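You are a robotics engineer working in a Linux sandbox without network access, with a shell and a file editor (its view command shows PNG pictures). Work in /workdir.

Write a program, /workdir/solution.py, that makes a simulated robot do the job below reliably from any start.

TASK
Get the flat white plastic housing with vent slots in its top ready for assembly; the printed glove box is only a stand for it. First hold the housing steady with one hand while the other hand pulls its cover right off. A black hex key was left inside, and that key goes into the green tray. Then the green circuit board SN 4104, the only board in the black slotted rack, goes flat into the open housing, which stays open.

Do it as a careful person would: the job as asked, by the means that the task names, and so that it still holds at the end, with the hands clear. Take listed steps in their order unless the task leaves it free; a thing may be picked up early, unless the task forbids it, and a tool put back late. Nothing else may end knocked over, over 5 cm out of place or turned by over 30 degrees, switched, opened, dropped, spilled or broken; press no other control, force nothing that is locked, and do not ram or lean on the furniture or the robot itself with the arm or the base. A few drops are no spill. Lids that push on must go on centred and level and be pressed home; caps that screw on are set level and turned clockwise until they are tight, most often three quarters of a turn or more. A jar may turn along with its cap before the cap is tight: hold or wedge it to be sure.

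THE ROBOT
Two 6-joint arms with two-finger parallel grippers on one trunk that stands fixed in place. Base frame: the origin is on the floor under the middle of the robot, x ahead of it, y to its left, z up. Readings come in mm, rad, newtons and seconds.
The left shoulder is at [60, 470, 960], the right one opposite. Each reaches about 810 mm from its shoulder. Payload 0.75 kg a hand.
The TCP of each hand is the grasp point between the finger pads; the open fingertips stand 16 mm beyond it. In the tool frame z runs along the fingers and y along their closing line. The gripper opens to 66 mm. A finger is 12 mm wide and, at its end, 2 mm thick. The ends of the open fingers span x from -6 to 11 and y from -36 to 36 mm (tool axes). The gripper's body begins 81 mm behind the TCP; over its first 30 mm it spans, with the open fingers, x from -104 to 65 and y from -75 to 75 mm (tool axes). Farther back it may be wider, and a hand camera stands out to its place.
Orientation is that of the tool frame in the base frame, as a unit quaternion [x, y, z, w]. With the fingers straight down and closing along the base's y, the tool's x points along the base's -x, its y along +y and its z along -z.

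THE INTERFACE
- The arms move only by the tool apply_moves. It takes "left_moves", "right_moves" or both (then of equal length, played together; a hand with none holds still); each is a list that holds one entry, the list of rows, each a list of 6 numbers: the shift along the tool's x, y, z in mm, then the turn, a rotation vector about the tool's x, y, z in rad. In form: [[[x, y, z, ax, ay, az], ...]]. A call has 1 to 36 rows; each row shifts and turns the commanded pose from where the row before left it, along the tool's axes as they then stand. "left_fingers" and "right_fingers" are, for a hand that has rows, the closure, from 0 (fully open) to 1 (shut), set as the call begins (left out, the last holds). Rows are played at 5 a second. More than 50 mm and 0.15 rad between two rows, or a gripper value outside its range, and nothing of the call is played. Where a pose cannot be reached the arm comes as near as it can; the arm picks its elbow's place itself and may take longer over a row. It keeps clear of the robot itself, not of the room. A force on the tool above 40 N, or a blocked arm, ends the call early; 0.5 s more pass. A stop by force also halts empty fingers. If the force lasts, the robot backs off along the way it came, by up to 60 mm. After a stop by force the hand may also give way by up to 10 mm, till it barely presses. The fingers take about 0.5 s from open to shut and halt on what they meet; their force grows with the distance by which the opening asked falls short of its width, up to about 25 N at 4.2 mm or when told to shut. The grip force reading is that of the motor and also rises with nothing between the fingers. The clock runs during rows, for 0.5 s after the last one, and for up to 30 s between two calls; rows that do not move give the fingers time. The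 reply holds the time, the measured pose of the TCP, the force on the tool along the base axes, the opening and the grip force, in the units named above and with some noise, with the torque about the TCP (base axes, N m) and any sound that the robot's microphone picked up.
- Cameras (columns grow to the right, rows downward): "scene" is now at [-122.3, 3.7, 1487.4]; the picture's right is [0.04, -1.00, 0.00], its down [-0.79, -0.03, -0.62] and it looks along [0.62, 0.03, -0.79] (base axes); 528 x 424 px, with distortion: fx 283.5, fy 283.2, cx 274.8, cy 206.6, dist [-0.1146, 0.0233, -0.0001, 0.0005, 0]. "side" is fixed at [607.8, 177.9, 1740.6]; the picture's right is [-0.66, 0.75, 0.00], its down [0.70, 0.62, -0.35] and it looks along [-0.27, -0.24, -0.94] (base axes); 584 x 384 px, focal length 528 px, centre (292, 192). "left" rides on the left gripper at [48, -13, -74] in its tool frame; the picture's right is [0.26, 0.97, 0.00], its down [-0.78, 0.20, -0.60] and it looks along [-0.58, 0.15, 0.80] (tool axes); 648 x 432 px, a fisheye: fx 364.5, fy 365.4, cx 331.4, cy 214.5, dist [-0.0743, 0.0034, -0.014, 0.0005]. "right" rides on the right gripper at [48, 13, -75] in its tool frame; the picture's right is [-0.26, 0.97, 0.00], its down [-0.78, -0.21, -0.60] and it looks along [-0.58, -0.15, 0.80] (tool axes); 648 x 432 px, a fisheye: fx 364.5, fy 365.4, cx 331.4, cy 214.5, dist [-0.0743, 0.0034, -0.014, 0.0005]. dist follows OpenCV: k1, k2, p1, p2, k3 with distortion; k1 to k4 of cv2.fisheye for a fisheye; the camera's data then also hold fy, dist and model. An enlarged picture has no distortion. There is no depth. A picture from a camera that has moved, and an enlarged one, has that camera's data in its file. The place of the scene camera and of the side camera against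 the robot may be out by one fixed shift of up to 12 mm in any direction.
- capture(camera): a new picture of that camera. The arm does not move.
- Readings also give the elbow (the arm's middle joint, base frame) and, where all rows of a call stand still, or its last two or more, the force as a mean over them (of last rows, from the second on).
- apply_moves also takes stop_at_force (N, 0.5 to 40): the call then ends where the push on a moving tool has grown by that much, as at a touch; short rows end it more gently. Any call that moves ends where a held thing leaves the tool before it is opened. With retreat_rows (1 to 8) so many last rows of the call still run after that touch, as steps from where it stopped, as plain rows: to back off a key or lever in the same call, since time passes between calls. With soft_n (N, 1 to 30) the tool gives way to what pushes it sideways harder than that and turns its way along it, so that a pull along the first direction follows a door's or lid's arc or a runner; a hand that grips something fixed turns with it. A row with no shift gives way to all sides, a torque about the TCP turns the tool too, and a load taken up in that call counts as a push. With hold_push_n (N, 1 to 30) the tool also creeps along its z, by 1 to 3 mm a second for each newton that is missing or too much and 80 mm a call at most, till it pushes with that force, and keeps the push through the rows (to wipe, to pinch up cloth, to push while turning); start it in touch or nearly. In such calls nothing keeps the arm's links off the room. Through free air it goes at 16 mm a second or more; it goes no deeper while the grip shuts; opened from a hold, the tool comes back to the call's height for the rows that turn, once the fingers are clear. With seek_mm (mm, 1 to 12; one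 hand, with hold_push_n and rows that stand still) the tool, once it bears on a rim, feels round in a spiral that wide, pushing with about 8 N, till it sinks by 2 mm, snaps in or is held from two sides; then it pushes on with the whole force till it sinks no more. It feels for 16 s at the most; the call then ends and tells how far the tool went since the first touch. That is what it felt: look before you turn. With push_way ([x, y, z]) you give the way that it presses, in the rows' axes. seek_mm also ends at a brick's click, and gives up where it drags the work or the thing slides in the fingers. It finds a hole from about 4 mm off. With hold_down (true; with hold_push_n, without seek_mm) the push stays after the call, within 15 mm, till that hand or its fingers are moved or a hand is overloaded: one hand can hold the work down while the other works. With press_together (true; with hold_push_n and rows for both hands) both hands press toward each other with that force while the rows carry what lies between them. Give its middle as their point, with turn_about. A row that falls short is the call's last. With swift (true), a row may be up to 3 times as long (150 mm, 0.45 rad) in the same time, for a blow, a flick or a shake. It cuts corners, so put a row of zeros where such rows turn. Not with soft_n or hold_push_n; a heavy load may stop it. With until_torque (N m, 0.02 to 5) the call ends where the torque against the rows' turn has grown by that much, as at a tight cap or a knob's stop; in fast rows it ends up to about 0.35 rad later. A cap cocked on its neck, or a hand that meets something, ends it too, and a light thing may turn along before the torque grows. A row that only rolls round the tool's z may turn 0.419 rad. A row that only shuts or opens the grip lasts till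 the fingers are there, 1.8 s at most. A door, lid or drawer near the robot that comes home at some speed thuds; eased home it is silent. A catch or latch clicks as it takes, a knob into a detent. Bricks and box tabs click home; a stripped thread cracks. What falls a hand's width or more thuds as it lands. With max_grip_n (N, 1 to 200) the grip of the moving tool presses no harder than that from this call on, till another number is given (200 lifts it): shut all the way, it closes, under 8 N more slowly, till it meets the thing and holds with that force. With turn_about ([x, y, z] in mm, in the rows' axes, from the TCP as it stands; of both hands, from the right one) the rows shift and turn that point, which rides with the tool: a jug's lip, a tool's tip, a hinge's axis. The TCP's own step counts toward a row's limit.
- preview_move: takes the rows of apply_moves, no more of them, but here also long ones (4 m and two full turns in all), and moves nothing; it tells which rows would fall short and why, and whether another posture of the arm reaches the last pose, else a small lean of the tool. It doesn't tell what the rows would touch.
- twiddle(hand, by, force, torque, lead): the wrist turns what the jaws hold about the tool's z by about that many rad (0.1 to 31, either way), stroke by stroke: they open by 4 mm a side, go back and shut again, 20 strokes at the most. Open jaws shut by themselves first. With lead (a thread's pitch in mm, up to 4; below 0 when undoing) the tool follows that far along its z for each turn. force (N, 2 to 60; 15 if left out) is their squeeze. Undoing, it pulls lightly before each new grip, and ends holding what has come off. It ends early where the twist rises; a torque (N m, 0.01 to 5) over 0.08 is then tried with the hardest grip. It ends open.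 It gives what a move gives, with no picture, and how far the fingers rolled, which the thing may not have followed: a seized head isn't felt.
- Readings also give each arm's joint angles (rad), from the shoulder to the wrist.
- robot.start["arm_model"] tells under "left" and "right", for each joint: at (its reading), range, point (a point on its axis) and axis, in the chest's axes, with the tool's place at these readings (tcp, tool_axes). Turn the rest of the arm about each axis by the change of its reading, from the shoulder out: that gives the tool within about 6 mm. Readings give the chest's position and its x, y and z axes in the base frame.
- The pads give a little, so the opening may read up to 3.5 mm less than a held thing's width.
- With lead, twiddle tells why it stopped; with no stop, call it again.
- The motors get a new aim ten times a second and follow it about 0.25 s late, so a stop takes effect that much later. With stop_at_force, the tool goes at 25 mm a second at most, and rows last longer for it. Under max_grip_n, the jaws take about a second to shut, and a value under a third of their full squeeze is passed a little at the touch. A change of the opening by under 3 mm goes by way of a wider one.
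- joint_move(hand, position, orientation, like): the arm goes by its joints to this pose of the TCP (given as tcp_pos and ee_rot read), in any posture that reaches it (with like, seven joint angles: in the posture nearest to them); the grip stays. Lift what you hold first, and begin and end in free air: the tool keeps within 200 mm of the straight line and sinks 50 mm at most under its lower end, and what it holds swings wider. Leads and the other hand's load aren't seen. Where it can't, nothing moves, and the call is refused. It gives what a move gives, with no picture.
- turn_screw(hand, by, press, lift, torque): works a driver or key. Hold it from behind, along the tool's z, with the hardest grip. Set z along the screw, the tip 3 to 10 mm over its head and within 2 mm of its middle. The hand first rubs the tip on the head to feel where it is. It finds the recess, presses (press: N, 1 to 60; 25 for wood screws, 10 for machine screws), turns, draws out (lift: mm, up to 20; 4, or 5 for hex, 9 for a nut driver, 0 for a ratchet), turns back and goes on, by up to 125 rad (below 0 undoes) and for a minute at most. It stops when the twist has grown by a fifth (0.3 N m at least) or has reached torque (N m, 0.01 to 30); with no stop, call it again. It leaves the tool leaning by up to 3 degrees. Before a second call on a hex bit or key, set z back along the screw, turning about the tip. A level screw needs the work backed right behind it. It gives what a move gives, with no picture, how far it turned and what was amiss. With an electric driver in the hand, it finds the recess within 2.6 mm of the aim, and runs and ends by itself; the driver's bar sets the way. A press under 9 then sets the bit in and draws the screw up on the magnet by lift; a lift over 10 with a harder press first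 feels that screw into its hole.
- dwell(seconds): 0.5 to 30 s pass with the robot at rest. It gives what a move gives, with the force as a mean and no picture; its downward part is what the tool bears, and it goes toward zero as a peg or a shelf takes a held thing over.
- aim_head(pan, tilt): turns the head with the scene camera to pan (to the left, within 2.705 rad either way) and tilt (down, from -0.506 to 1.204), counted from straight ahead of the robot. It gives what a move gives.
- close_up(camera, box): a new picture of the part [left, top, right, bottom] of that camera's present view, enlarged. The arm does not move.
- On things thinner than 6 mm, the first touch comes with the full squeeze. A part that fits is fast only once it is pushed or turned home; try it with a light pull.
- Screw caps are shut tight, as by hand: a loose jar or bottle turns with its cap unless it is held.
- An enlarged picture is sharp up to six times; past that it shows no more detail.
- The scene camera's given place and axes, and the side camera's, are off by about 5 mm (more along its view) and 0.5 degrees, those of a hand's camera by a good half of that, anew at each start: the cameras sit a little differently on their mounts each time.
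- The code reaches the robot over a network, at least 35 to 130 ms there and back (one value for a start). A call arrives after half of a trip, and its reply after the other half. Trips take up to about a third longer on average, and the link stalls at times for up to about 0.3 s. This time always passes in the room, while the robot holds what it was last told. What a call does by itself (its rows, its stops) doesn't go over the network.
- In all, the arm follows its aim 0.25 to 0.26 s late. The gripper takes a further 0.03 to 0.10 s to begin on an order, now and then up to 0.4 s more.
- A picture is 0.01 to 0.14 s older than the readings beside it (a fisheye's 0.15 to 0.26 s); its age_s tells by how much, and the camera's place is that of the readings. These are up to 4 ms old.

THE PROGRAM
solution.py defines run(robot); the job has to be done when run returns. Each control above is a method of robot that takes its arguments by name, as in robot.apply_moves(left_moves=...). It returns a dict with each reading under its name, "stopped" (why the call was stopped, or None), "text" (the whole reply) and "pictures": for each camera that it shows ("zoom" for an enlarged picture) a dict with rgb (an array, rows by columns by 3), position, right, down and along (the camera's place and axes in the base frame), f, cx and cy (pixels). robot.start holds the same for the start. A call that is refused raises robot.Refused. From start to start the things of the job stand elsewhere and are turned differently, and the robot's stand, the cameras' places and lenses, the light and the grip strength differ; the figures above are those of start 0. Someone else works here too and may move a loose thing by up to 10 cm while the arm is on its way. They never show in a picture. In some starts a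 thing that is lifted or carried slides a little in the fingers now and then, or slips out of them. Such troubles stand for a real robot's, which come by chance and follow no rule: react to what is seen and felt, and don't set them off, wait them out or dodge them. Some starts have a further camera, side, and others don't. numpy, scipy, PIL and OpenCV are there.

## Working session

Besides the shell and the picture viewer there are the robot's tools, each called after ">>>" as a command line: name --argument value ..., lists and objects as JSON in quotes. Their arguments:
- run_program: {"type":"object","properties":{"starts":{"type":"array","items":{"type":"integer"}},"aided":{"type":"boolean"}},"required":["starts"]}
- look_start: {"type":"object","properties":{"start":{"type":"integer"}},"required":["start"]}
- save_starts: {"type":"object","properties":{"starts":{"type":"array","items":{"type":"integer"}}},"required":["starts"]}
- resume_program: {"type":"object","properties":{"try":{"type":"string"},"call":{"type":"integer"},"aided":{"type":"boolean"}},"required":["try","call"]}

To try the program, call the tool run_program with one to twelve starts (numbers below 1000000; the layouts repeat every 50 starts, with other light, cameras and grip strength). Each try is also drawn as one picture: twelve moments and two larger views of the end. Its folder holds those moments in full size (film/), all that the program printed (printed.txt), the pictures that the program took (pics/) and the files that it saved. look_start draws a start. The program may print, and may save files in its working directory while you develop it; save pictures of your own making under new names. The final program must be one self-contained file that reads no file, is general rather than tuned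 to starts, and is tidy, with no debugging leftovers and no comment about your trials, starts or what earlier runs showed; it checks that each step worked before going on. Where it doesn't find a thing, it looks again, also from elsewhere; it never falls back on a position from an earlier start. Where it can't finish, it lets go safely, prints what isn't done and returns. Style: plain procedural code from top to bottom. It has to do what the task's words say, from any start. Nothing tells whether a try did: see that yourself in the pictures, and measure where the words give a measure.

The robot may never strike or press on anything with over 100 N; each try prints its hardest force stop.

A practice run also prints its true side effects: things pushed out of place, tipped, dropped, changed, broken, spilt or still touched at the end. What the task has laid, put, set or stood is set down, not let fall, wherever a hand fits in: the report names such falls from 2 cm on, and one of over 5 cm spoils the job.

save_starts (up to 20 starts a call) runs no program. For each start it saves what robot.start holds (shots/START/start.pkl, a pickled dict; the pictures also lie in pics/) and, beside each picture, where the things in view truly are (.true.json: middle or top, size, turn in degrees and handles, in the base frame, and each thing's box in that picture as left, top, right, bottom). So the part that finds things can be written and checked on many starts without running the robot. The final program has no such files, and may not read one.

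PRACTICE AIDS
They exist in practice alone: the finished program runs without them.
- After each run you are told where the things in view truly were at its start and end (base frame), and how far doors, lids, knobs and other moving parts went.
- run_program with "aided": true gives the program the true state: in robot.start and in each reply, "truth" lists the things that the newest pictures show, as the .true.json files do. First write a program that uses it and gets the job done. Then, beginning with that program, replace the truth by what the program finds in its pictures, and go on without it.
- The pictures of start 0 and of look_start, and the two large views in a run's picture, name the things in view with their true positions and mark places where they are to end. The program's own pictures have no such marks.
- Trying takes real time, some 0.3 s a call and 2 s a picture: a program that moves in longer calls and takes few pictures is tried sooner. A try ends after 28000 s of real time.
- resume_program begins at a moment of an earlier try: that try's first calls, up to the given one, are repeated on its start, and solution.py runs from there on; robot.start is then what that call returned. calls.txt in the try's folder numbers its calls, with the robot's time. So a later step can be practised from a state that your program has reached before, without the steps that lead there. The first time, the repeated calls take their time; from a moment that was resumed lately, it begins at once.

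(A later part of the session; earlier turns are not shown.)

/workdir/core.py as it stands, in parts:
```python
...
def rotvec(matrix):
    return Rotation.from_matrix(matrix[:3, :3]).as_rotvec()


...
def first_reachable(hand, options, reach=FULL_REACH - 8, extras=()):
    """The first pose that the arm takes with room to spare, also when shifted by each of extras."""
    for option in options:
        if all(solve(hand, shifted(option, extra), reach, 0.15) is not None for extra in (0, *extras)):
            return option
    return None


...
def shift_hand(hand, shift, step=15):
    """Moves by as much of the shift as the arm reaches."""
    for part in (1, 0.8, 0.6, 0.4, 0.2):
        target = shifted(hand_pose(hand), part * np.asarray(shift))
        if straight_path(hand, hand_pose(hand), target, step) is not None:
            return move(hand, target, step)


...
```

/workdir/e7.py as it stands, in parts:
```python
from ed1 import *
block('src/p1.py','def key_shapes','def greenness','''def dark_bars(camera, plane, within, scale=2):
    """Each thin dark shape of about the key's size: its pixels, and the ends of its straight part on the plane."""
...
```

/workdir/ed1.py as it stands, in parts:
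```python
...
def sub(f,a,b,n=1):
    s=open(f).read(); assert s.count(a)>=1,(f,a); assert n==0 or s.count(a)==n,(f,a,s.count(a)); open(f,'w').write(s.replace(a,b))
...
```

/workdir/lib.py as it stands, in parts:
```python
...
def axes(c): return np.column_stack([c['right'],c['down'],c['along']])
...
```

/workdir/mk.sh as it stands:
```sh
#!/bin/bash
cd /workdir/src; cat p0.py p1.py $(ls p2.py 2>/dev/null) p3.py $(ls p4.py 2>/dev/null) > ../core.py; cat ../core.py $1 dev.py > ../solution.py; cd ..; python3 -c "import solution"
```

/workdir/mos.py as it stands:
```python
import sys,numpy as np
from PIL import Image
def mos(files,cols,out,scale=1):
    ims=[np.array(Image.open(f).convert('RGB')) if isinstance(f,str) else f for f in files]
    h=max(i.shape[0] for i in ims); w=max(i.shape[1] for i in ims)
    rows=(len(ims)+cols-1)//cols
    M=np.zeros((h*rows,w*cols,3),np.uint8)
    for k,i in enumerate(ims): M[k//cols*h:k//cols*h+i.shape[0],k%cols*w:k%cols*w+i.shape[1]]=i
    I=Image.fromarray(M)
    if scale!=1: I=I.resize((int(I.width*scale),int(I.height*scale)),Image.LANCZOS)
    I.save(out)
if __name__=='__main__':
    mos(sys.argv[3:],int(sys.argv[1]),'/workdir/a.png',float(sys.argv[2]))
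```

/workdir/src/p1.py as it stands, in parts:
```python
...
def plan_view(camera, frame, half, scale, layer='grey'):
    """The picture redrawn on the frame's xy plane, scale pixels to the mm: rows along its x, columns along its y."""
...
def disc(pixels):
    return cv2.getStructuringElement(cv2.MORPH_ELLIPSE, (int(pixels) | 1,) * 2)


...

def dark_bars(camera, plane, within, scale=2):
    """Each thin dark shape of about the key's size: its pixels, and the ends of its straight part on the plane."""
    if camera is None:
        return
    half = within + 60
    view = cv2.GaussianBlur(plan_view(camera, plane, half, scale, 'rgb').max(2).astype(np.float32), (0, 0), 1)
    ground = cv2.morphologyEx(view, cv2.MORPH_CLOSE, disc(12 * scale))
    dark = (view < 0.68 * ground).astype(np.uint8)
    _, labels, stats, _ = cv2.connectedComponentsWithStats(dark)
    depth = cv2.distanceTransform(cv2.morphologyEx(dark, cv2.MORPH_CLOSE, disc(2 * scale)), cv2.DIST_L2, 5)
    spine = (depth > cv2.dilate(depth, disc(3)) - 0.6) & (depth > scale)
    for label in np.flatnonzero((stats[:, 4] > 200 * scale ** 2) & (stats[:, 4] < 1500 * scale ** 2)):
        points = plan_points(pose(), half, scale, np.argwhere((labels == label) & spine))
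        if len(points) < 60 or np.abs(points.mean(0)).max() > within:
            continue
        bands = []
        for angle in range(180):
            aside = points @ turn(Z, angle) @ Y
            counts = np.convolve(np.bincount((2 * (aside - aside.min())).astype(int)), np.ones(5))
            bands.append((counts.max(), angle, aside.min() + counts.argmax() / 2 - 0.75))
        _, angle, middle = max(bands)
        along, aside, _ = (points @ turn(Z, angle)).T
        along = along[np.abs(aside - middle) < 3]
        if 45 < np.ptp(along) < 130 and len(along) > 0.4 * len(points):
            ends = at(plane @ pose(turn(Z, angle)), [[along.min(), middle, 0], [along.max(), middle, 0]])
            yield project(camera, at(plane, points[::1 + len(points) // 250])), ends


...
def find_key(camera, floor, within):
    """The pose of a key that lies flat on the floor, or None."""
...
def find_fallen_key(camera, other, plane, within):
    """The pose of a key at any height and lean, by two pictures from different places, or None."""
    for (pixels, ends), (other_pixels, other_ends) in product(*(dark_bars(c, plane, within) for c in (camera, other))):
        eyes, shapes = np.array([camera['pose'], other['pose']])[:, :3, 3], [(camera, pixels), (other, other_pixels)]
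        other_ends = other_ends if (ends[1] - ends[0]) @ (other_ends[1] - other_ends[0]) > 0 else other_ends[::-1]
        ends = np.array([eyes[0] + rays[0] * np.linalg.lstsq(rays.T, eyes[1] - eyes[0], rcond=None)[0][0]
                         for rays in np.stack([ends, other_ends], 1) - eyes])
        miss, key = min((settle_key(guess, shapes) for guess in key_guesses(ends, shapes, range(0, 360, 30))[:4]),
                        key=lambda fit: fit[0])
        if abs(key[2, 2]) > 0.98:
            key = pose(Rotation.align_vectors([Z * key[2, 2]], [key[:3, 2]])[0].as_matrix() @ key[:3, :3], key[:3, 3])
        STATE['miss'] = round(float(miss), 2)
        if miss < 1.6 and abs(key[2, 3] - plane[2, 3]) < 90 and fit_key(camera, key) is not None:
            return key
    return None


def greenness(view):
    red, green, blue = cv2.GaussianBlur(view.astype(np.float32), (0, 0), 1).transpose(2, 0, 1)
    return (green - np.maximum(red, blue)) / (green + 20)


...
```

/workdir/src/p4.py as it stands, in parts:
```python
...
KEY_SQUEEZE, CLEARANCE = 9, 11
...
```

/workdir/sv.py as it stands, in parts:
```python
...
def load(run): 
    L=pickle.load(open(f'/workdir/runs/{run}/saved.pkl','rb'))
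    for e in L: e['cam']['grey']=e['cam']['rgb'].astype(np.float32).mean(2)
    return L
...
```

```bash
cd /workdir && sed -n 260,724p src/p4.py
```

```text
    cover = find_cover(scene_close_up(STATE['housing'][:3, 3], 140), STATE['housing'])
    return cover is None or cover[2, 3] < STATE['top'] - 15


# ---------------------------------------------------------------- the hex key

def look_into_housing(hand, axes, housing):
    """A picture of the open housing with the hand in these axes. Calibrates the arm on the rim, if that shows well."""
    go_to_view(hand, axes, at(housing, [0, 0, -15]), STATE['top'] + 40)
    camera = close_up(hand, housing[:3, 3], 105)
    seen = find_rim_close_by(camera, housing)
    if seen is not None:
        calibrate(hand, seen, housing)
    return placed(hand, camera)


KEY_SQUEEZE, CLEARANCE = 9, 11
KEY_PLACES = [((x, 0, 0), 0, abs(x) / 3) for x in (0, 12, -14, 26, 40)] + [((-34, 24, 0), 1, 20)]
TURNING_GRIPS = sorted((40 - x + 3 * (pitch - 51), (x, 0, 0), 0, 180, pitch, 0, 20)
                       for x in (26, 33, 40) for pitch in (51, 54, 57))


def key_grips(upright):
    """The ways to grip the key, the surest first. An upright hand is free to turn it round."""
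    return sorted((doubt + 1.5 * abs(skew) + 2 * abs(lean) + 2 * (20 - width)
                   + (abs(pitch - 90) if upright else ((pitch - 75) / 6) ** 2),
                   place, axis, back + skew, pitch, lean, width) for place, axis, doubt in KEY_PLACES
                  for back in (0, 180) for skew in (0, 10, -10, 20, -20) for lean in (0, 10, -10)
                  for pitch in (49, 52, 60, 70, 80, 90, 100, 110, 120, 128) for width in (20, 14))


def tray_boxes(tray, margin=3):
    inner, outer = TRAY_HALF - 3 - margin, TRAY_HALF + 3 + margin
    return [(tray @ pose(turn(Z, angle)), inner, outer, -outer, outer, margin) for angle in range(0, 360, 90)]


def key_grip(key, boxes, options):
    """The easiest pose for the left hand astride an arm of the key and clear of the boxes: cost, pose and opening."""
    best = (np.inf, None, None)
    for cost, place, axis, azimuth, pitch, lean, width in options:
        if cost > best[0]:
            break
        arm = key[:3, axis]
        axes = turn(arm, lean) @ pointing(np.degrees(np.arctan2(arm[1], arm[0])) + azimuth, pitch, 180)
        grip = pose(axes, at(key, place) + Z * (lowest_corner(axes) + abs(axes[2, 1]) * width / 2 - 2.5))
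        cost += 15 * intrusion(at(grip, hand_points(width)), boxes)
        cost += (strain('left', grip, shifted(grip, Z * 70)) / 10) ** 2 if cost < best[0] else 0
        best = (cost, grip, width) if cost < best[0] else best
    return best


def lies_flat(key):
    return abs(key[2, 2]) > 0.99


def upside_down(key):
    return key[2, 2] * STATE['key_face'] < 0


def turning_grip(key, boxes):
    """A low grip from the left on a key that is to be turned over and lies ready for that, or None."""
    ready = upside_down(key) and lies_flat(key) and key[1, 0] > 0.6
    cost, *grip = key_grip(key, boxes, TURNING_GRIPS if ready else ())
    return grip if cost < 45 else None


def looking_down(place, aside):
    """Axes in which the left hand easily looks at a place."""
    options = [pose(pointing(aside - 90, pitch, 180), place + [0, 50, 60]) for pitch in (70, 60, 50, 40)]
    easy = first_reachable('left', options, 570)
    return options[-1] if easy is None else easy


def look_from_two_places(place, aside):
    """The pose of a key near the place, however it lies, or None."""
    axes = [pointing(aside - 90, pitch, 180) for pitch in (70, 60, 50, 42, 35)]
    options = [pose(each, place + each @ [36, -52, -back]) for each in axes for back in (180, 150)]
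    view = first_reachable('left', options, extras=[axes[0] @ Y * 65])
    if view is None:
        return None
    travel('left', view, OPENING)
    camera = close_up('left', place, 135)
    shift_hand('left', view[:3, 1] * 65)
    return find_fallen_key(camera, close_up('left', place, 135), pose(origin=place), 85)


def look_for_key(housing, tray):
    """The key's pose. It is sought in the housing, beside it and in the tray, from three sides."""
    for aside in (0, 30, -25):
        camera = look_into_housing('left', looking_down(housing[:3, 3], aside), housing)
        key = None if 'key_face' in STATE else find_key(camera, shifted(housing, Z * FLOOR_Z), HALF_WIDTH - 10)
        for place in np.linspace(housing[:3, 3], tray[:3, 3], 4) - 20 * Z:
            key = look_from_two_places(place, aside) if key is None else key
        if key is not None:
            STATE.setdefault('key_face', key[2, 2])
            return key
    raise RuntimeError('the key is not in sight')


def pick_key(key, grip, width):
    """Lifts the key in a light grip, after a look from close by. Tells whether the hand holds it."""
    centring = grip[:3, 1] * at(inv(grip) @ key, KEY_ARMS[0].mean(0))[1]
    travel('left', shifted(grip, Z * 45 + centring), OPENING)
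    seen = fit_key(close_up('left', key[:3, 3], 70), key)
    if seen is None:
        return False
    STATE['key_fell'] = True
    grip = seen @ inv(key) @ grip
    move('left', shifted(grip, Z * 34), width=width)
    move('left', shifted(grip, Z * 14), 8, 2)
    if lower_onto('left', grip, 10) < 10:
        move('left', hand_pose('left'))
        set_fingers('left', 0, 7, max_grip_n=KEY_SQUEEZE)
    shift_hand('left', Z * (RIM_Z - FLOOR_Z + CLEARANCE - 2), 6)
    return holds_key()


def holds_key():
    return 1.5 < opening('left') < 9


def look_at_tray(axes, tray, housing, load):
    """The tray's pose as the left hand sees it, and the picture."""
    for _ in range(3):
        go_to_view('left', axes, tray[:3, 3], STATE['top'] - 5, None, load)
        camera = close_up('left', tray[:3, 3], 200)
        guess, tray = tray, find_tray(camera, pose(origin=tray[:3, 3]), 200)
        if tray is None:
            park('left')
            tray = survey_tray(housing)
        elif norm(tray[:3, 3] - guess[:3, 3]) < 35:
            break
    return tray, camera


def tray_floor(tray):
    return shifted(tray, Z * (TRAY_FLOOR - TRAY_HEIGHT))


def key_laying(key, grip, tray, housing):
    """The hand's easiest pose for laying the key in the tray, ready for turning it over where that is due."""
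    middle = np.append(at(key, KEY_MIDDLE)[:2], grip[2, 3] - lowest_corner(grip))
    boxes, options = obstacles(housing, tray, CLEARANCE) + tray_boxes(tray), []
    for angle in range(-180, 180, 10):
        laid = pose(turn(Z, angle), tray_floor(tray)[:3, 3]) @ pose(origin=-middle)
        cost = (strain('left', laid @ grip, shifted(laid @ grip, Z * 130)) / 10) ** 2 + abs(angle) / 4
        cost += 15 * intrusion(at(laid @ grip, hand_points(18)), boxes)
        cost -= 40 * upside_down(key) * (laid @ key)[1, 0] + 60 * bool(turning_grip(laid @ key, boxes))
        options.append((cost, laid @ grip))
    return min(options, key=lambda option: option[0])[1]


def carry_key(key, grip, tray, housing):
    """Brings the held key to just above the tray, wherever that now is. Returns its pose and the hand's for laying."""
    lay = key_laying(key, grip, tray, housing)
    lowest = [*at(key, KEY_MIDDLE)[:2], at(key, KEY_LINE)[:, 2].min() - 2.5]
    load = at(inv(grip), lowest + turn(Z[None] * np.arange(12)[:, None], 30) @ X * 50)
    stand = housing_boxes(housing, tray, CLEARANCE) + housing_boxes(STATE['home'], tray, CLEARANCE)[1:]
    hover = shifted(lay, Z * (TRAY_HEIGHT - TRAY_FLOOR + CLEARANCE))
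    arrived = carry('left', hover, load, stand + tray_boxes(tray, CLEARANCE - 1))
    if not holds_key() or arrived and green_around(capture('left'), tray_floor(tray)[:3, 3], 55):
        return tray, lay
    seen, _ = look_at_tray(lay, tray, housing, load)
    move('left', shifted(hover, seen[:3, 3] - tray[:3, 3]), 15)
    return seen, shifted(lay, seen[:3, 3] - tray[:3, 3])


def release_key():
    STATE['key_fell'] = not holds_key()
    shift_hand('left', Z)
    set_fingers('left', 18)
    shift_hand('left', Z * 60, 10)
    set_fingers('left', OPENING, 2)


def place_key(key, grip, tray, housing):
    """Sets the held key down in the middle of the tray. Tells whether it then shows there as it should lie."""
    tray, lay = carry_key(key, grip, tray, housing)
    if holds_key():
        move('left', shifted(lay, Z * 14), 6, 5)
    if not holds_key():
        return False
    lower_onto('left', lay, 14)
    release_key()
    tray, camera = look_at_tray(lay, tray, housing, NOTHING)
    return key_is_laid(find_key(camera, tray_floor(tray), 60), tray)


def turning_poses(held, tray, azimuth):
    """The way of the hand, rolled half round, that stands the key on its short arm and lets it tip on backward."""
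    axes = pointing(azimuth, 17) @ held[:3, :3]
    steepest, length = np.degrees(np.arcsin(axes[2, 0])), (inv(held)[:3, 3] - KEY_LINE[-1])[0]
    foot = at(pose(turn(Z, azimuth), tray_floor(tray)[:3, 3]), [44, 0, 2.5]) - axes[:, 1] * KEY_MIDDLE[1]
    return [pose(pointing(azimuth, pitch), foot - turn(Z, azimuth) @ turn(Y, slope) @ X * length)
            for slope, pitch in ((steepest, 17), (steepest - 15, 22), (steepest - 32, 35), (20, 52), (7, 62))]


def turn_key_over(key, grip, tray):
    """Lays the held key in the tray on its other face."""
    held = inv(grip) @ key
    ways = [turning_poses(held, tray, azimuth) for azimuth in (-90, -75, -105, -60)]
    standing, *sinking = min(ways, key=lambda way: strain('left', shifted(way[0], Z * 100), *way))
    travel('left', shifted(standing, Z * 30), load=at(held, KEY_LINE), step=15)
    move('left', shifted(standing, Z * 6), 6, 3)
    for frame in sinking:
        press_to('left', frame, 5)
    release_key()


def key_is_laid(key, tray):
    return (key is not None and not STATE['key_fell'] and lies_flat(key) and not upside_down(key)
            and np.abs(at(inv(tray) @ key, KEY_LINE)[:, :2]).max() < TRAY_HALF)


def move_key():
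    """Takes the key to the tray from wherever it lies. Tells whether it is there.

    A key that fell into the tray is set down anew, and one that fell on its other face is turned back.
    """
    housing = survey_open_housing()
    tray = survey_tray(housing)
    key = look_for_key(housing, tray)
    if key_is_laid(key, tray):
        return True
    boxes = obstacles(housing, key, -3) + tray_boxes(tray)
    low_grip = turning_grip(key, boxes)
    if low_grip is not None:
        if pick_key(key, *low_grip):
            turn_key_over(key, low_grip[0], tray)
        return False
    cost, grip, width = key_grip(key, boxes, key_grips(upside_down(key)))
    if cost > 250:
        raise RuntimeError('the key lies where the hand cannot grip it')
    return pick_key(key, grip, width) and place_key(key, grip, tray, housing)


# ---------------------------------------------------------------- the circuit board

BOARD_GRIPS = (((30, 12), 0, 23.0, 0), ((36, 12), 0, 23.0, 3), ((20.8, 12), 90, 35.5, 0), ((10, 3.3), 0, 26.5, 25))
BOARD_PARTS = [(pose(), *part) for part in (
    (21.5, 38.5, 0.5, 23.5, 14), (3, 19, 7.5, 16.5, 8), (4.5, 21.5, -10, -2, 8), (33, 46, -40, -19, 9),
    (8, 16, 32, 40, 11), (31, 39, 39, 47, 11), (11, 19, -50, -42, 11), (-46, -15, -39, 35, 4))]
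BOARD_CORNERS = np.array([[x * BOARD_DEPTH, y * BOARD_WIDTH, -BOARD_THICKNESS] for x in (-1, 1) for y in (-1, 1)])
FINGER_ROOM = 12


def rack_level():
    return STATE['top'] + BENCH_Z + RACK_HEIGHT


def points_in_rack(points, board, rack):
    """How many points lie under the rack's top, not straight over the board, and where the picture shows black."""
    under = at(inv(board), points)
    under = under - np.outer(under[:, 2] / board[2, 2], board[2, :3])
    beside = np.any(np.abs(under[:, :2]) > [BOARD_DEPTH - 2, BOARD_WIDTH - 2], axis=1)
    black = map_coordinates(rack['black'], project(rack, points).T[::-1], order=0)
    return np.sum(beside & black & (points[:, 2] < rack_level() + 8))


def way_up(grip):
    """The most upright way that leads between the fingers."""
    return unit(Z - grip[2, 1] * grip[:3, 1])


def laid_board(hand, housing, flip, slope):
    """The board's pose on the housing's floor; with a slope, the edge far from the hand's shoulder is raised."""
    outward = unit((housing[:3, 3] - shoulder(hand)) * [1, 1, 0])
    middle = housing[:3, 3] - outward * (1.5 + norm(BOARD_CORNERS[0]) * (1 - np.cos(np.radians(slope))))
    board = pose(turn(np.cross(outward, Z), slope) @ housing[:3, :3] @ turn(Z, flip), middle)
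    return shifted(board, Z * (housing[2, 3] + FLOOR_Z - at(board, BOARD_CORNERS)[:, 2].min()))


def board_holds():
    """The ways to hold the board by its tall parts: the hand's pose on it, the span and how doubtful it is."""
    for middle, azimuth, span, doubt in BOARD_GRIPS:
        for back in (0, 180):
            for pitch in (65, 75, 60, 55, 85, 51, 47, 95, 105, 115, 125, 132):
                axes = pointing(azimuth + back, pitch, 180)
                hold = pose(axes, [*middle, 1.5 + lowest_corner(axes)])
                points = at(hold, np.vstack([hand_points(span + part * FINGER_ROOM) for part in (0.1, 0.5, 1.2)]))
                if not any(intrusion(points + off * turn(Z, azimuth)[:, 0], BOARD_PARTS) for off in (-2.5, 0, 2.5)):
                    yield hold, span, doubt + ((pitch - 70) / 6) ** 2


def taking_cost(hand, grip, span, board, rack, housing):
    """How hard it is to reach the grip, and how near the hand comes to the things round the board."""
    way = [shifted(grip, way_up(grip) * height) for height in (0, 18)]
    points = np.vstack([at(frame, hand_points(span + FINGER_ROOM)) for frame in way])
    return ((strain(hand, *way, shifted(grip, Z * 110)) / 12) ** 2 + 25 * STATE['failed_grips'].count((hand, span))
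            + 15 * intrusion(points, obstacles(housing, board, 3)) + 25 * points_in_rack(points, board, rack))


def plan_board(board, rack, housing):
    """The easiest way to take and lay the board: its cost, the hand, the hand's pose on the board, span, flip, slope."""
    best, boxes = (np.inf,), housing_boxes(housing, housing)
    for (hold, span, doubt), hand in product(board_holds(), SIDE):
        taking = doubt + taking_cost(hand, board @ hold, span, board, rack, housing)
        for flip, slope in product((0, 180), range(0, 19, 3)) if taking < best[0] else ():
            laying = laid_board(hand, housing, flip, slope) @ hold
            cost = taking + 5 * slope + (strain(hand, laying, shifted(laying, Z * 40)) / 10) ** 2
            if cost < best[0] and not intrusion(at(laying, hand_points(span + 2)), boxes):
                cost += 15 * np.abs(solve(hand, laying) - solve(hand, board @ hold)).max()
                best = (cost, hand, hold, span, flip, slope) if cost < best[0] else best
    if best[0] == np.inf:
        raise RuntimeError('the board is out of reach')
    return best


def look_at_board(hand, hold, guess):
    """The board's pose as the hand sees it when turned for the hold."""
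    half, headings = 120, range(-8, 9, 4)
    for _ in range(4):
        floor = max(guess[2, 3] + 40, STATE['top']) - (hand_points() @ (guess @ hold)[2, :3]).min()
        go_to_view(hand, guess @ hold, guess[:3, 3], floor)
        seen = find_board(close_up(hand, guess[:3, 3], half), guess, half, (-25, 0, 25), headings)
        if seen is None:
            half, headings = 200, range(0, 360, 8)
            continue
        seen = levelled(seen) if tilt(seen) < 5 else seen
        if norm(rotvec(seen @ inv(guess))) < 0.15 and norm((seen - guess)[:3, 3]) < 25:
            return seen
        guess, half, headings = seen, 120, range(-8, 9, 4)
    raise RuntimeError(f'the {hand} camera does not find the board')


def board_close_by(hand, expected, stiffness=FREE):
    """The pose of a board that is in the hand or just under it, or None."""
    return find_board(close_up(hand, expected[:3, 3], 85), expected, 105, (0,), range(-8, 9, 4), stiffness)


def holds_board(hand, span):
    return 12 < opening(hand) < span + 4


def pick_board(hand, hold, span, board, housing):
    """Lifts the board, after a look from close by and from above the rack. Tells whether the hand holds it."""
    hover = shifted(board @ hold, way_up(board @ hold) * 18 + Z * 22)
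    points = at(hover, hand_points())
    rise = max(rack_level() + 15 - points[:, 2].min(), rise_over(points, housing_boxes(housing, board, 8)))
    travel(hand, shifted(hover, Z * rise), OPENING)
    seen = board_close_by(hand, board, HARDLY_TURNED * 10)
    if seen is None:
        return False
    set_fingers(hand, span + FINGER_ROOM, 2)
    grip, up = seen @ hold, way_up(seen @ hold)
    for height in np.arange(12 + 15 * (rise // 15), 0, -15):
        above = shifted(grip, up * 18 + Z * height)
        move(hand, above)
        if norm(tip(hand) - above[:3, 3]) > 8:
            return False
    move(hand, shifted(grip, up * 18), 8, 1.5)
    if press_to(hand, shifted(grip, up * 1.5), 4) and lag(hand) @ up > -2.5:
        nudge(hand, -2 * up)
    if (tip(hand) - grip[:3, 3]) @ up < 5:
        set_fingers(hand, 0)
    if not holds_board(hand, span):
        set_fingers(hand, span + FINGER_ROOM)
        shift_hand(hand, up * 20, 8)
        return False
    shift_hand(hand, Z * 12, 4)
    shift_hand(hand, Z * max(30, STATE['top'] + 16 - tip(hand)[2]), 10)
    return holds_board(hand, span)


def carry_board(hand, hold, span, target):
    travel(hand, target, load=at(inv(hold), BOARD_CORNERS), step=15, headroom=9)
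    if not holds_board(hand, span):
        raise RuntimeError('the board has slipped out of the hand')


def lower_board(hand, hold, span, laid):
    """Lowers the held board to the pose laid. Tells whether it got past the rim; if not, it is lifted again."""
    carry_board(hand, hold, span, shifted(laid @ hold, Z * 40))
    seen = board_close_by(hand, hand_pose(hand) @ inv(hold))
    target = laid @ (hold if seen is None else inv(seen) @ hand_pose(hand))
    move(hand, shifted(target, Z * 34), 8, 1.2)
    press_to(hand, shifted(target, Z * 16), 4)
    if lag(hand)[2] > -4.5 and lower_onto(hand, target, 8) < 10:
        return True
    shift_hand(hand, Z * 30, 8)
    return False


def place_board(hand, hold, span, flip, slope):
    """Sets the held board down in the housing, whose place is checked from beside it first, and lets go."""
    for _ in range(3):
        if SIDE[hand] * (STATE['housing'][1, 3] - tip(hand)[1]) < 190:
            laying = laid_board(hand, STATE['housing'], flip, 0) @ hold
            carry_board(hand, hold, span, shifted(laying, [0, -240 * SIDE[hand], 45]))
        if lower_board(hand, hold, span, laid_board(hand, survey_open_housing(), flip, slope)):
            set_fingers(hand, opening(hand) + 9)
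            shift_hand(hand, Z * 50, 8)
            return
    raise RuntimeError("the board does not get past the housing's rim")


def lies_flat_in(board, housing):
    return tilt(board) < 5 and norm(board[:3, 3] - at(housing, Z * FLOOR_Z)) < 18


def move_board():
    """Lays the board into the housing from wherever it lies. Tells whether it lies flat there."""
    housing = survey_open_housing()
    board, rack = survey_board(housing)
    if lies_flat_in(board, housing):
        return True
    looked = None
    for _ in range(3):
        cost, hand, hold, span, flip, slope = plan_board(board, rack, housing)
        if hand == looked:
            break
        if looked:
            park(looked)
        if not attempt(look_into_housing, hand, laid_board(hand, housing, flip, 0) @ hold, housing):
            look_into_housing(hand, laid_board(hand, housing, flip, slope) @ hold, housing)
        board, looked = look_at_board(hand, hold, board), hand
    if cost > 500:
        raise RuntimeError('the board lies where no hand can grip it')
    STATE['failed_grips'].append((hand, span))
    if not pick_board(hand, hold, span, board, housing):
        return False
    STATE['failed_grips'].pop()
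    place_board(hand, hold, span, flip, slope)
    park(hand)
    housing = survey_open_housing()
    return lies_flat_in(survey_board(housing)[0], housing)


# ---------------------------------------------------------------- the job

def let_go(hand):
    """Sets down what the hand still holds, and takes the hand away."""
    if ARMS[hand]['closure'] == 1 and opening(hand) > 1.5:
        while lag(hand)[2] > -3.5 or not ARMS[hand]['loaded']:
            if tip(hand)[2] < STATE['top'] + BENCH_Z or not nudge(hand, -3 * Z):
                break
        set_fingers(hand, min(opening(hand) + 12, OPENING))
        shift_hand(hand, Z * 50, 10)
    park(hand)


def attempt(step, *arguments):
    """Runs a step. Tells whether it worked."""
    try:
        return step(*arguments)
    except (RuntimeError, STATE['robot'].Refused) as trouble:
        print(f'Trouble: {trouble}.')
        return False


def run(robot):
    set_up(robot)
    steps = [(check_cameras, 2, 'get the hands ready'), (open_housing, 3, 'take the cover off'),
             (move_key, 9, 'put the key into the tray'), (move_board, 6, 'lay the board into the housing')]
    for index, (step, tries, _) in enumerate(steps):
        for _ in range(tries):
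            done = attempt(step)
            for hand in SIDE:
                attempt(let_go, hand)
            if done:
                break
        else:
            print('Not done:', ', '.join(task for _, _, task in steps[index:]) + '.')
            return
    print('Done: the cover is off, the key is in the tray and the board lies in the housing.')
```

```bash
cd /workdir && cat src/dev.py src/exp4.py an37.py an39.py ed1.py sv.py lg.sh ls.sh lk.sh; ls runs | tail -30
```

```text
import sys, pickle, traceback, time
np.set_printoptions(precision=1,suppress=True,linewidth=220)
TRUTH={}; SAVED=[]; SHOWN={}
def upd(r):
    for t in r.get('truth',[]): TRUTH[t['name']]=t
SHORT={'board housing':'H','housing cover':'C','hex key':'K','circuit board':'B','pass tray':'T','board rack':'R','box of nitrile gloves':'G'}
def tr():
    out=[]
    for n,t in TRUTH.items():
        if 'centre' not in t: continue
        v=np.array([*t['centre'],t.get('yaw') or 0.,t.get('tilt') or 0.],float)
        if n not in SHOWN and n not in SHORT: SHOWN[n]=v
        if n not in SHOWN or np.abs(v-SHOWN[n]).max()>1.5:
            SHOWN[n]=v; out.append(f"{SHORT.get(n,n)}{[int(a) for a in v[:3]]}/{v[3]:.0f}/{v[4]:.0f}")
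    return ' '.join(out)
def fmt(T): return None if T is None else f'{T[:3,3]} h{np.degrees(np.arctan2(T[1,0],T[0,0])):.1f} t{tilt(T):.1f}'
class Spy:
    def __init__(s,r): s.r=r; s.start=r.start; s.Refused=r.Refused; s.n=0; upd(r.start)
    def __getattr__(s,name):
        def f(**k):
            r=getattr(s.r,name)(**k); s.n+=1; upd(r)
            if name in('capture','close_up'): print(f'#{s.n}',name,k)
            return r
        return f
_drive=drive
JL=[]
def drive(hand,path,width=None,pressing=False,rest=1,**k):
    q0=read_joints(hand); o0=ARMS[hand]['order'].copy()
    n=len(STATE['heard']); ok=_drive(hand,path,width,pressing,rest,**k); r=STATE['reply']
    span=norm(at(read_pose(hand),-WRIST_TO_TIP)-shoulder(hand))
    print(f"#{STATE['robot'].n} {r['time_s']:.0f}s {hand[0]}{'P' if pressing else ''} n{len(path)} {tip(hand).round()} lag{forward(hand,ARMS[hand]['aim'])[:3,3]-read_pose(hand)[:3,3]} d{span:.0f} F{norm(r[hand+'_force']):.0f} op{opening(hand)}".replace('. ',' ').replace('.]',']'),tr(),*STATE['heard'][n:],('STOP '+r['stopped'] if r['stopped'] else '')[:90],'REACH' if 'out of reach' in r['text'] else '')
    JL.append(dict(hand=hand,raw=np.delete(r[hand+'_joint angles'],2),q0=q0,o0=o0,q=read_joints(hand),o=ARMS[hand]['order'].copy(),aim=ARMS[hand]['aim'].copy(),way=ARMS[hand]['way'].copy(),n=len(path),p=pressing,ok=ok))
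    return ok
def keep(tag,camera,**k):
    SAVED.append(dict(tag=tag,cam={a:b for a,b in camera.items() if a!='grey'},truth=dict(TRUTH),hands={h:hand_pose(h) for h in ARMS},errors={h:ARMS[h]['errors'] for h in ARMS},top=STATE.get('top'),**k))
def _wrap(name):
    f=globals()[name]
    def g(camera,*a,**k):
        r=f(camera,*a,**k)
        if camera is not None:
            T=r if isinstance(r,np.ndarray) and r.shape==(4,4) else None
            if name=='find_rim': T=r[1]; STATE['dbg']=round(float(r[0]),1)
            if name=='bench_room': keep(name,camera,args=a); return r
            print('  ',len(SAVED),name,fmt(T) if T is not None else r,str((STATE.pop('dbg',''),STATE.pop('miss','')))[:60].replace('np.float32','').replace('np.float64',''),tr()); keep(name,camera,seen=T,args=a,result=r)
        return r
    globals()[name]=g
for _n in [n for n in list(globals()) if (n.startswith('find_') or n in('fit_key','bench_room','green_around')) and n not in ('find_slot_ends',)]: _wrap(_n)
def _note(name,show=lambda r:r):
    f=globals()[name]
    def g(*a,**k):
        if show is None: print('==',name)
        r=f(*a,**k)
        if show: print('  =',name,show(r))
        return r
    g.__name__=name
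    globals()[name]=g
for _n in ('open_housing','hold_housing','pull_cover','lay_cover','move_key','pick_key','place_key','turn_key_over','move_board','pick_board','lower_board'): _note(_n,None)
_note("calibrate_mount"); _note('plan_board',lambda r:(round(r[0]),r[1],r[2][:3,2],*r[3:]));  _note('choose_cover_spot')
_calibrate=calibrate
def calibrate(hand,seen,known):
    _calibrate(hand,seen,known); e=ARMS[hand]['errors']
    print('  = calibrate',hand,(seen-known)[:3,3],np.degrees(rotvec(seen@inv(known))),'->',np.degrees(e[:6]),e[6:])
_run=run
def run(robot):
    out=sys.stdout; sys.stdout=open('log.txt','w'); t=time.time()
    try: _run(Spy(robot))
    except Exception: traceback.print_exc(file=sys.stdout); print(traceback.format_exc()[-150:],file=out)
    finally:
        print('real time',time.time()-t); sys.stdout.close(); sys.stdout=out; pickle.dump(SAVED,open('saved.pkl','wb')); pickle.dump(JL,open('jl.pkl','wb'))
        print(*[l.strip()[:110] for l in open('log.txt') if l.startswith(('Trouble','Not done','Done'))],sep='\n')
_pick_key=pick_key
def pick_key(key,grip,width):
    print('  = grip',at(inv(key),grip[:3,3]),grip[:3,2],width); return _pick_key(key,grip,width)

PLAN=['drop','flip','drop','drop']
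_place_key=place_key
def place_key(key, grip, tray, housing):
    if not STATE.get('todrop'): return _place_key(key, grip, tray, housing)
    STATE['todrop']=False; rng=STATE['rng']
    y=rng.choice([50,62,75,90,105,120,tray[1,3]-housing[1,3]-72,tray[1,3]-housing[1,3]-95])
    part=y/(tray[1,3]-housing[1,3]); p=(1-part)*housing[:3,3]+part*tray[:3,3]+[rng.uniform(-15,15),0,0]
    p[2]=STATE['top']+(7 if y<125 else -25 if y<165 else -55)
    middle=at(key,KEY_MIDDLE); now=np.degrees(np.arctan2(grip[1,2],grip[0,2]))
    t=pose(turn(Z,-90-now+rng.uniform(-35,35)),p)@shifted(grip,-middle)
    travel('left',t,load=at(inv(grip)@key,KEY_LINE),headroom=9)
    set_fingers('left',20); shift_hand('left',Z*40); capture('left'); print('Trouble? DROP',round(y),tr())
    STATE['dropped']=True
    return False
def run(robot):
    set_up(robot); STATE['rng']=np.random.default_rng(int(abs(robot.start['left_tcp_pos'][0])*1000))
    check_cameras()
    for _ in range(2):
        done=attempt(open_housing)
        for hand in SIDE: attempt(let_go,hand)
        if done: break
    for what in PLAN:
        if what=='drop': STATE.update(todrop=True,key_fell=True)
        else: STATE['key_face']*=-1
        for n in range(7):
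            done=attempt(move_key)
            for hand in SIDE: attempt(let_go,hand)
            if done: break
        k=TRUTH['hex key']
        print('Done' if done else 'Not done',what,n+1,k['centre'],k['tilt'],STATE.get('key_face'))
        if not done: return
from sv import *
import glob
np.set_printoptions(precision=1,suppress=True,linewidth=200)
M=[]
for d in sorted(glob.glob('runs/03[2-6]*')):
    L=load(d[5:]); o=[]
    for e in L:
        if e['tag']=='find_key' and e['seen'] is not None and len(e['args'])==2:
            sh=list(key_shapes(e['cam'],shifted(e['args'][0],Z*2.5),e['args'][1]))
            r=find_key(e['cam'],*e['args'])
            if r is None: o.append('NO%d'%len(sh)); continue
            m=min((at(inv(r),s) for s in sh),key=lambda m:norm(m-KEY_MARKS)); M.append(m)
            o.append(f"{norm((r-e['seen'])[:3,3]):.1f}/{STATE.pop('dbg')[0]}")
    print(d[5:],*o[:6],end='; ')
M=np.array(M); print(); print(np.median(M,0),M.std(0))
from sv import *
import glob,time
np.set_printoptions(precision=0,suppress=True,linewidth=200)
for d in sorted(glob.glob('runs/038*')):
    L=load(d[5:]); G={}; t0=time.time()
    for i,e in enumerate(L):
        if e['tag']!='find_fallen_key': continue
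        k=e['truth']['hex key']; g=G.setdefault((tuple(np.array(k['centre'])//4*4),k['tilt']//4*4),[k,[]])
        if len(g[1])>=12: continue
        o=e['args'][0]
        if o is not None: o['grey']=o['rgb'].mean(2).astype(np.float32)
        r=find_fallen_key(e['cam'],*e['args']); m=STATE.pop('miss',None)
        g[1].append(('.' if m is None else f'{i}:x{m:.1f}') if r is None else f"{i}:{m:.1f}/{180-tilt(r):.0f}/{(at(r,KEY_MIDDLE)-k['centre'])[2]:.0f}")
    print(d,round(time.time()-t0))
    for k,o in G.values():
        if k['tilt'] not in (0,180) or not '/' in ''.join(o): print('  ',[int(a) for a in k['centre']],k['tilt'],*o)
    print('   flat:',*[a.split(':')[1] for k,o in G.values() if k['tilt'] in (0,180) for a in o if a!='.'])
import re
def sub(f,a,b,n=1):
    s=open(f).read(); assert s.count(a)>=1,(f,a); assert n==0 or s.count(a)==n,(f,a,s.count(a)); open(f,'w').write(s.replace(a,b))
def block(f,start,end,new):
    s=open(f).read(); i=s.index(start); j=s.index(end,i) if end else len(s); open(f,'w').write(s[:i]+new+s[j:])
import sys,pickle
from core import *
from mos import mos
def load(run): 
    L=pickle.load(open(f'/workdir/runs/{run}/saved.pkl','rb'))
    for e in L: e['cam']['grey']=e['cam']['rgb'].astype(np.float32).mean(2)
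    return L
def draw(c,T=None,E=None,col=(255,0,0),im=None):
    im=np.ascontiguousarray(c['rgb'].copy()) if im is None else im
    if T is not None:
        for u in project(c,at(T,E[:,:3])): 
            if abs(u).max()<5000: cv2.circle(im,(int(round(u[0])),int(round(u[1]))),1,col,-1)
    return im
if __name__=='__main__':
    L=load(sys.argv[1]); print([(i,e['tag']) for i,e in enumerate(L)])
    L=[L[int(i)] for i in sys.argv[4:]] or L
    mos([draw(e['cam'],e.get('seen',e.get('guess')),e.get('E',COVER_EDGES)) for e in L],int(sys.argv[2]),'a.png',float(sys.argv[3]))
#!/bin/bash
d=$(ls -d /workdir/runs/*_start$1 | tail -1); grep -v "close_up\|capture" $d/log.txt | sed 's/, /,/g; s/  */ /g; s/\[ /[/g; s/ \]/]/g; s/\. / /g; s/\.\]/]/g; s/find_//' | cut -c1-${2:-170}
#!/bin/bash
# short log: only looks, notes, and moves with events
./lg.sh $1 ${2:-170} | grep -v "^#.*op[0-9.]* *$"
#!/bin/bash
./ls.sh $1 150 | sed -n '/== move_key/,$p' | grep -v "rim \|calibrate\|rim_close\| tray \[\|fallen_key None\|green_ar\|marks\|== pick_key\|== place_key" | awk '/^#/{ if ($0 !~ /[KTH]\[|STOP|heard/) next; sub(/lag\[[^]]*\] d[0-9]* /,"") } {print}'
034_start48
034_start9
035_start15
035_start20
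035_start22
035_start33
035_start44
035_start9
036_start105
036_start108
036_start109
036_start110
036_start111
036_start113
036_start115
036_start116
036_start117
036_start119
036_start120
036_start121
037_start23
037_start24
037_start27
037_start30
038_start23
038_start27
038_start28
038_start34
038_start35
038_start36
```

View /workdir/a.png

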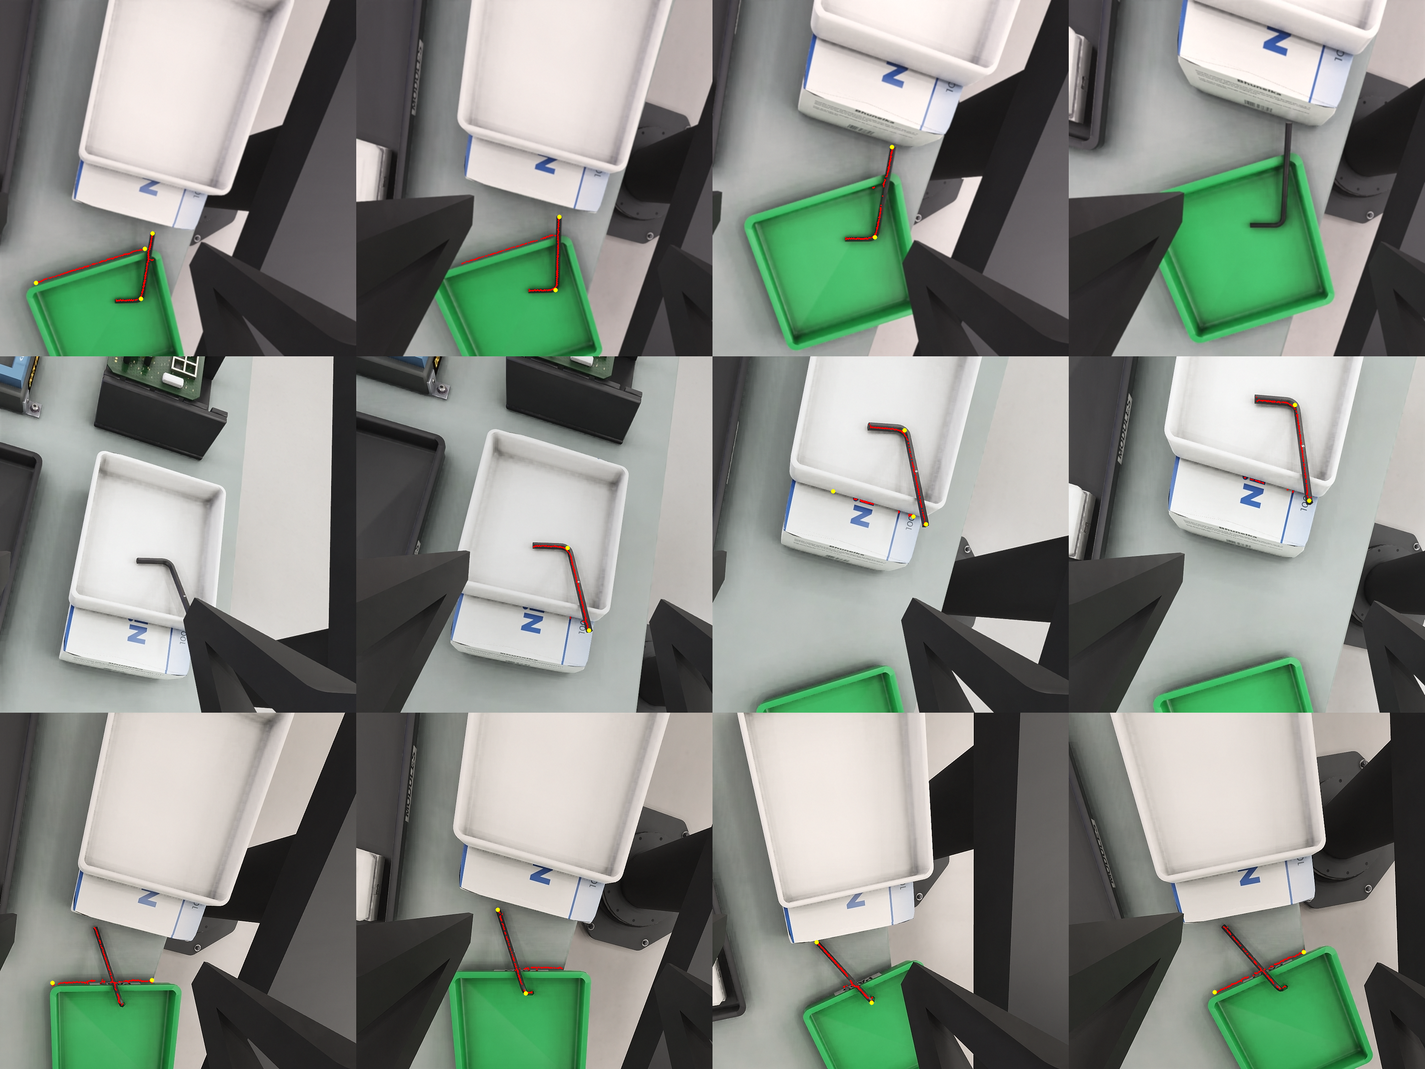

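```bash
cd /workdir && cat > an41.py <<'E'
from sv import *
import glob,time
np.set_printoptions(precision=1,suppress=True,linewidth=200)
n=0;bad=0;t0=time.time()
for d in sorted(glob.glob('runs/03[2-8]*')):
    L=load(d[5:]); o=[]
    for i,e in enumerate(L):
        if e['tag']=='find_key' and len(e['args'])==2:
            r=find_key(e['cam'],*e['args']); n+=1
            if r is None and e['seen'] is None: continue
            if r is None: o.append(f'{i}:LOST'); continue
            if e['seen'] is None: o.append(f'{i}:NEW'); continue
            dd=norm((r-e['seen'])[:3,3]); da=np.degrees(norm(rotvec(r@inv(e['seen']))))
            if dd>1 or da>1.5: o.append(f"{i}:{dd:.1f}/{da:.1f}")
    if o: print(d[5:],*o,end='; ')
print(n,time.time()-t0)
E
python3 an41.py
```

```text
036_start116 23:1.6/0.0; 118 74.93706011772156
```

```bash
cd /workdir && cat > an42.py <<'E'
from sv import *
L=load('038_start27'); e=L[133]; c=e['cam']; pl=e['args'][1]
v=plan_view(c,pl,145,2,'rgb'); view=cv2.GaussianBlur(v.max(2).astype(np.float32),(0,0),1)
ground=cv2.morphologyEx(view,cv2.MORPH_CLOSE,disc(24)); r=view/ground
g=greenness(v)
im=np.hstack([v,np.dstack([np.clip(r*255,0,255).astype(np.uint8)]*3),np.dstack([(r<0.68)*255,(r<0.55)*255,(g>0.3)*255]).astype(np.uint8)])
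cv2.imwrite('a.png',im[...,::-1])
print(np.percentile(r[r<0.68],[5,25,50,75,95]))
E
python3 an42.py
```

```text
[0.         0.39241482 0.54925397 0.62532927 0.67014495]/workdir/an42.py:4: RuntimeWarning: invalid value encountered in divide
  ground=cv2.morphologyEx(view,cv2.MORPH_CLOSE,disc(24)); r=view/ground
/workdir/an42.py:6: RuntimeWarning: invalid value encountered in cast
  im=np.hstack([v,np.dstack([np.clip(r*255,0,255).astype(np.uint8)]*3),np.dstack([(r<0.68)*255,(r<0.55)*255,(g>0.3)*255]).astype(np.uint8)])
```

View /workdir/a.png

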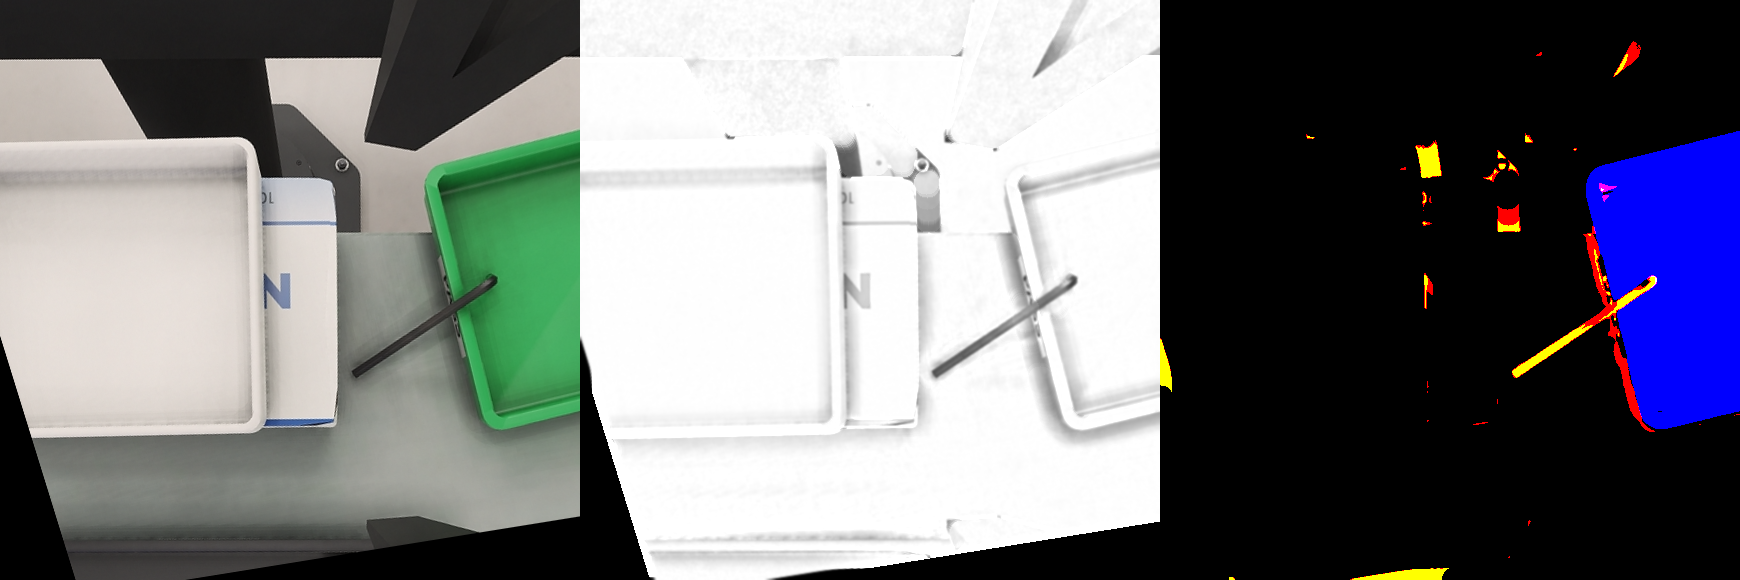

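```bash
cd /workdir && cp -r src src_v8 && cat > e8.py <<'E'
from ed1 import *
f='src/p1.py'
sub(f,"def dark_bars(camera, plane, within, scale=2):","def dark_bars(camera, plane, within, level=0.68, scale=2):")
sub(f,"dark = (view < 0.68 * ground)","dark = (view < level * ground)")
sub(f,"""    for (pixels, ends), (other_pixels, other_ends) in product(*(dark_bars(c, plane, within) for c in (camera, other))):
""","""    pairs = (pair for level in (0.68, 0.6)
             for pair in product(dark_bars(camera, plane, within, level), dark_bars(other, plane, within, level)))
    for (pixels, ends), (other_pixels, other_ends) in pairs:
""")
sub(f,"if abs(key[2, 2]) > 0.98:","if abs(key[2, 0]) < 0.12 and abs(key[2, 1]) < 0.42:")
sub(f,"if miss < 1.6 and","if miss < 1.4 and")
f='src/p4.py'
sub(f,"""    view = first_reachable('left', options, extras=[axes[0] @ Y * 65])
""","""    view = first_reachable('left', options, extras=[each @ STEP_ASIDE for each in axes[::4]])
""")
sub(f,"shift_hand('left', view[:3, 1] * 65)","shift_hand('left', view[:3, :3] @ STEP_ASIDE)")
sub(f,"each @ [36, -52, -back]","each @ [20, -48, -back]")
sub(f,"KEY_SQUEEZE, CLEARANCE = 9, 11\n","KEY_SQUEEZE, CLEARANCE = 9, 11\nSTEP_ASIDE = np.array([35, 58, 0])\n")
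E
python3 e8.py && ./mk.sh exp.py && time python3 an39.py
```

```text
runs/038_start23 20
   [315, 211, 822] 160 . 78:0.7/161/-3 .
   flat: 0.9/0/2 0.7/0/-1 0.7/180/3 0.7/180/1 0.7/180/6 x2.1 0.7/180/3
runs/038_start27 64
   [364, 161, 837] 133 . 24:0.7/134/13
   [357, 213, 805] 57 . 98:x1.1 100:0.8/55/7
   [358, 207, 806] 83 . 133:0.7/83/9 134:0.7/84/12 . 137:0.6/80/9 138:0.7/83/7 . . 142:x4.9 143:0.8/80/11 . .
   flat: x2.3 1.1/13/16 x1.8 1.0/9/19 x2.0 0.7/0/10 x1.6 0.7/0/8 x2.0 0.7/180/10 x2.0 0.8/180/6 x1.7 0.7/180/8 x1.7 0.7/0/9 x1.3 0.7/180/8 x1.4 0.7/180/7
runs/038_start28 49
   [427, 154, 872] 84 . 23:0.8/80/6 . . . 28:0.8/83/7 29:x1.7 . . 33:0.9/77/3 34:x8.2 .
   [422, 184, 854] 89 .
   [418, 183, 855] 65 183:1.0/117/9
   [422, 184, 854] 83 .
   [425, 185, 854] 98 .
   [426, 185, 854] 100 .
   [424, 185, 854] 91 188:0.8/116/9 . .
   [428, 186, 855] 109 . .
   [422, 184, 854] 76 .
   [420, 184, 855] 68 . .
   [429, 186, 855] 113 193:1.1/116/11 .
   [424, 185, 854] 80 .
   [428, 186, 854] 99 201:1.0/123/7 .
   [429, 186, 854] 102 .
   [430, 186, 855] 105 206:1.3/99/9
   [425, 185, 854] 79 . .
   [429, 186, 854] 93 211:1.1/100/4
   [428, 186, 854] 90 .
   [426, 185, 855] 75 .
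   [433, 187, 855] 109 219:1.0/122/11
   flat: x2.8 0.8/0/7 x2.0 0.7/180/6 0.8/180/6 0.7/180/2 0.7/180/3 0.7/180/5
runs/038_start34 13
   [425, 236, 806] 97 . . 24:0.7/99/14 25:0.8/91/13 . . 29:0.7/100/10 30:0.8/91/11 . 33:0.7/100/13 34:0.9/95/14 .
   flat:
runs/038_start35 46
   [469, 45, 890] 22 22:1.3/28/7 23:0.8/23/9 . . 28:0.7/20/9
   [469, 33, 873] 101 91:0.8/103/9 92:1.2/103/7 . . 97:0.8/104/3
   flat: 0.9/0/13 0.7/0/3 0.7/180/5 0.7/180/4 1.3/170/-4 1.1/180/6 0.8/180/15 x1.9 1.1/180/6 x1.9 0.8/0/1 x1.8 0.8/0/6 x2.1 0.7/180/3
runs/038_start36 42
   [426, 47, 885] 16 28:1.0/38/-2 30:0.8/16/15
   [435, 49, 883] 64 76:0.9/62/15 77:0.8/62/17 . . 82:0.8/62/18
   [371, 190, 814] 48 . . 125:0.7/50/17
   flat: 0.7/0/15 0.7/0/16 0.8/0/16 0.7/180/14 0.6/180/14 0.7/0/14 0.7/180/14 0.7/180/14 0.8/180/10 0.6/0/19 0.7/180/16
real	4m15.387s
user	5m19.370s
sys	0m7.499s
```

```bash
cd /workdir && ./mk.sh exp4.py
```

```text
(no output)
```

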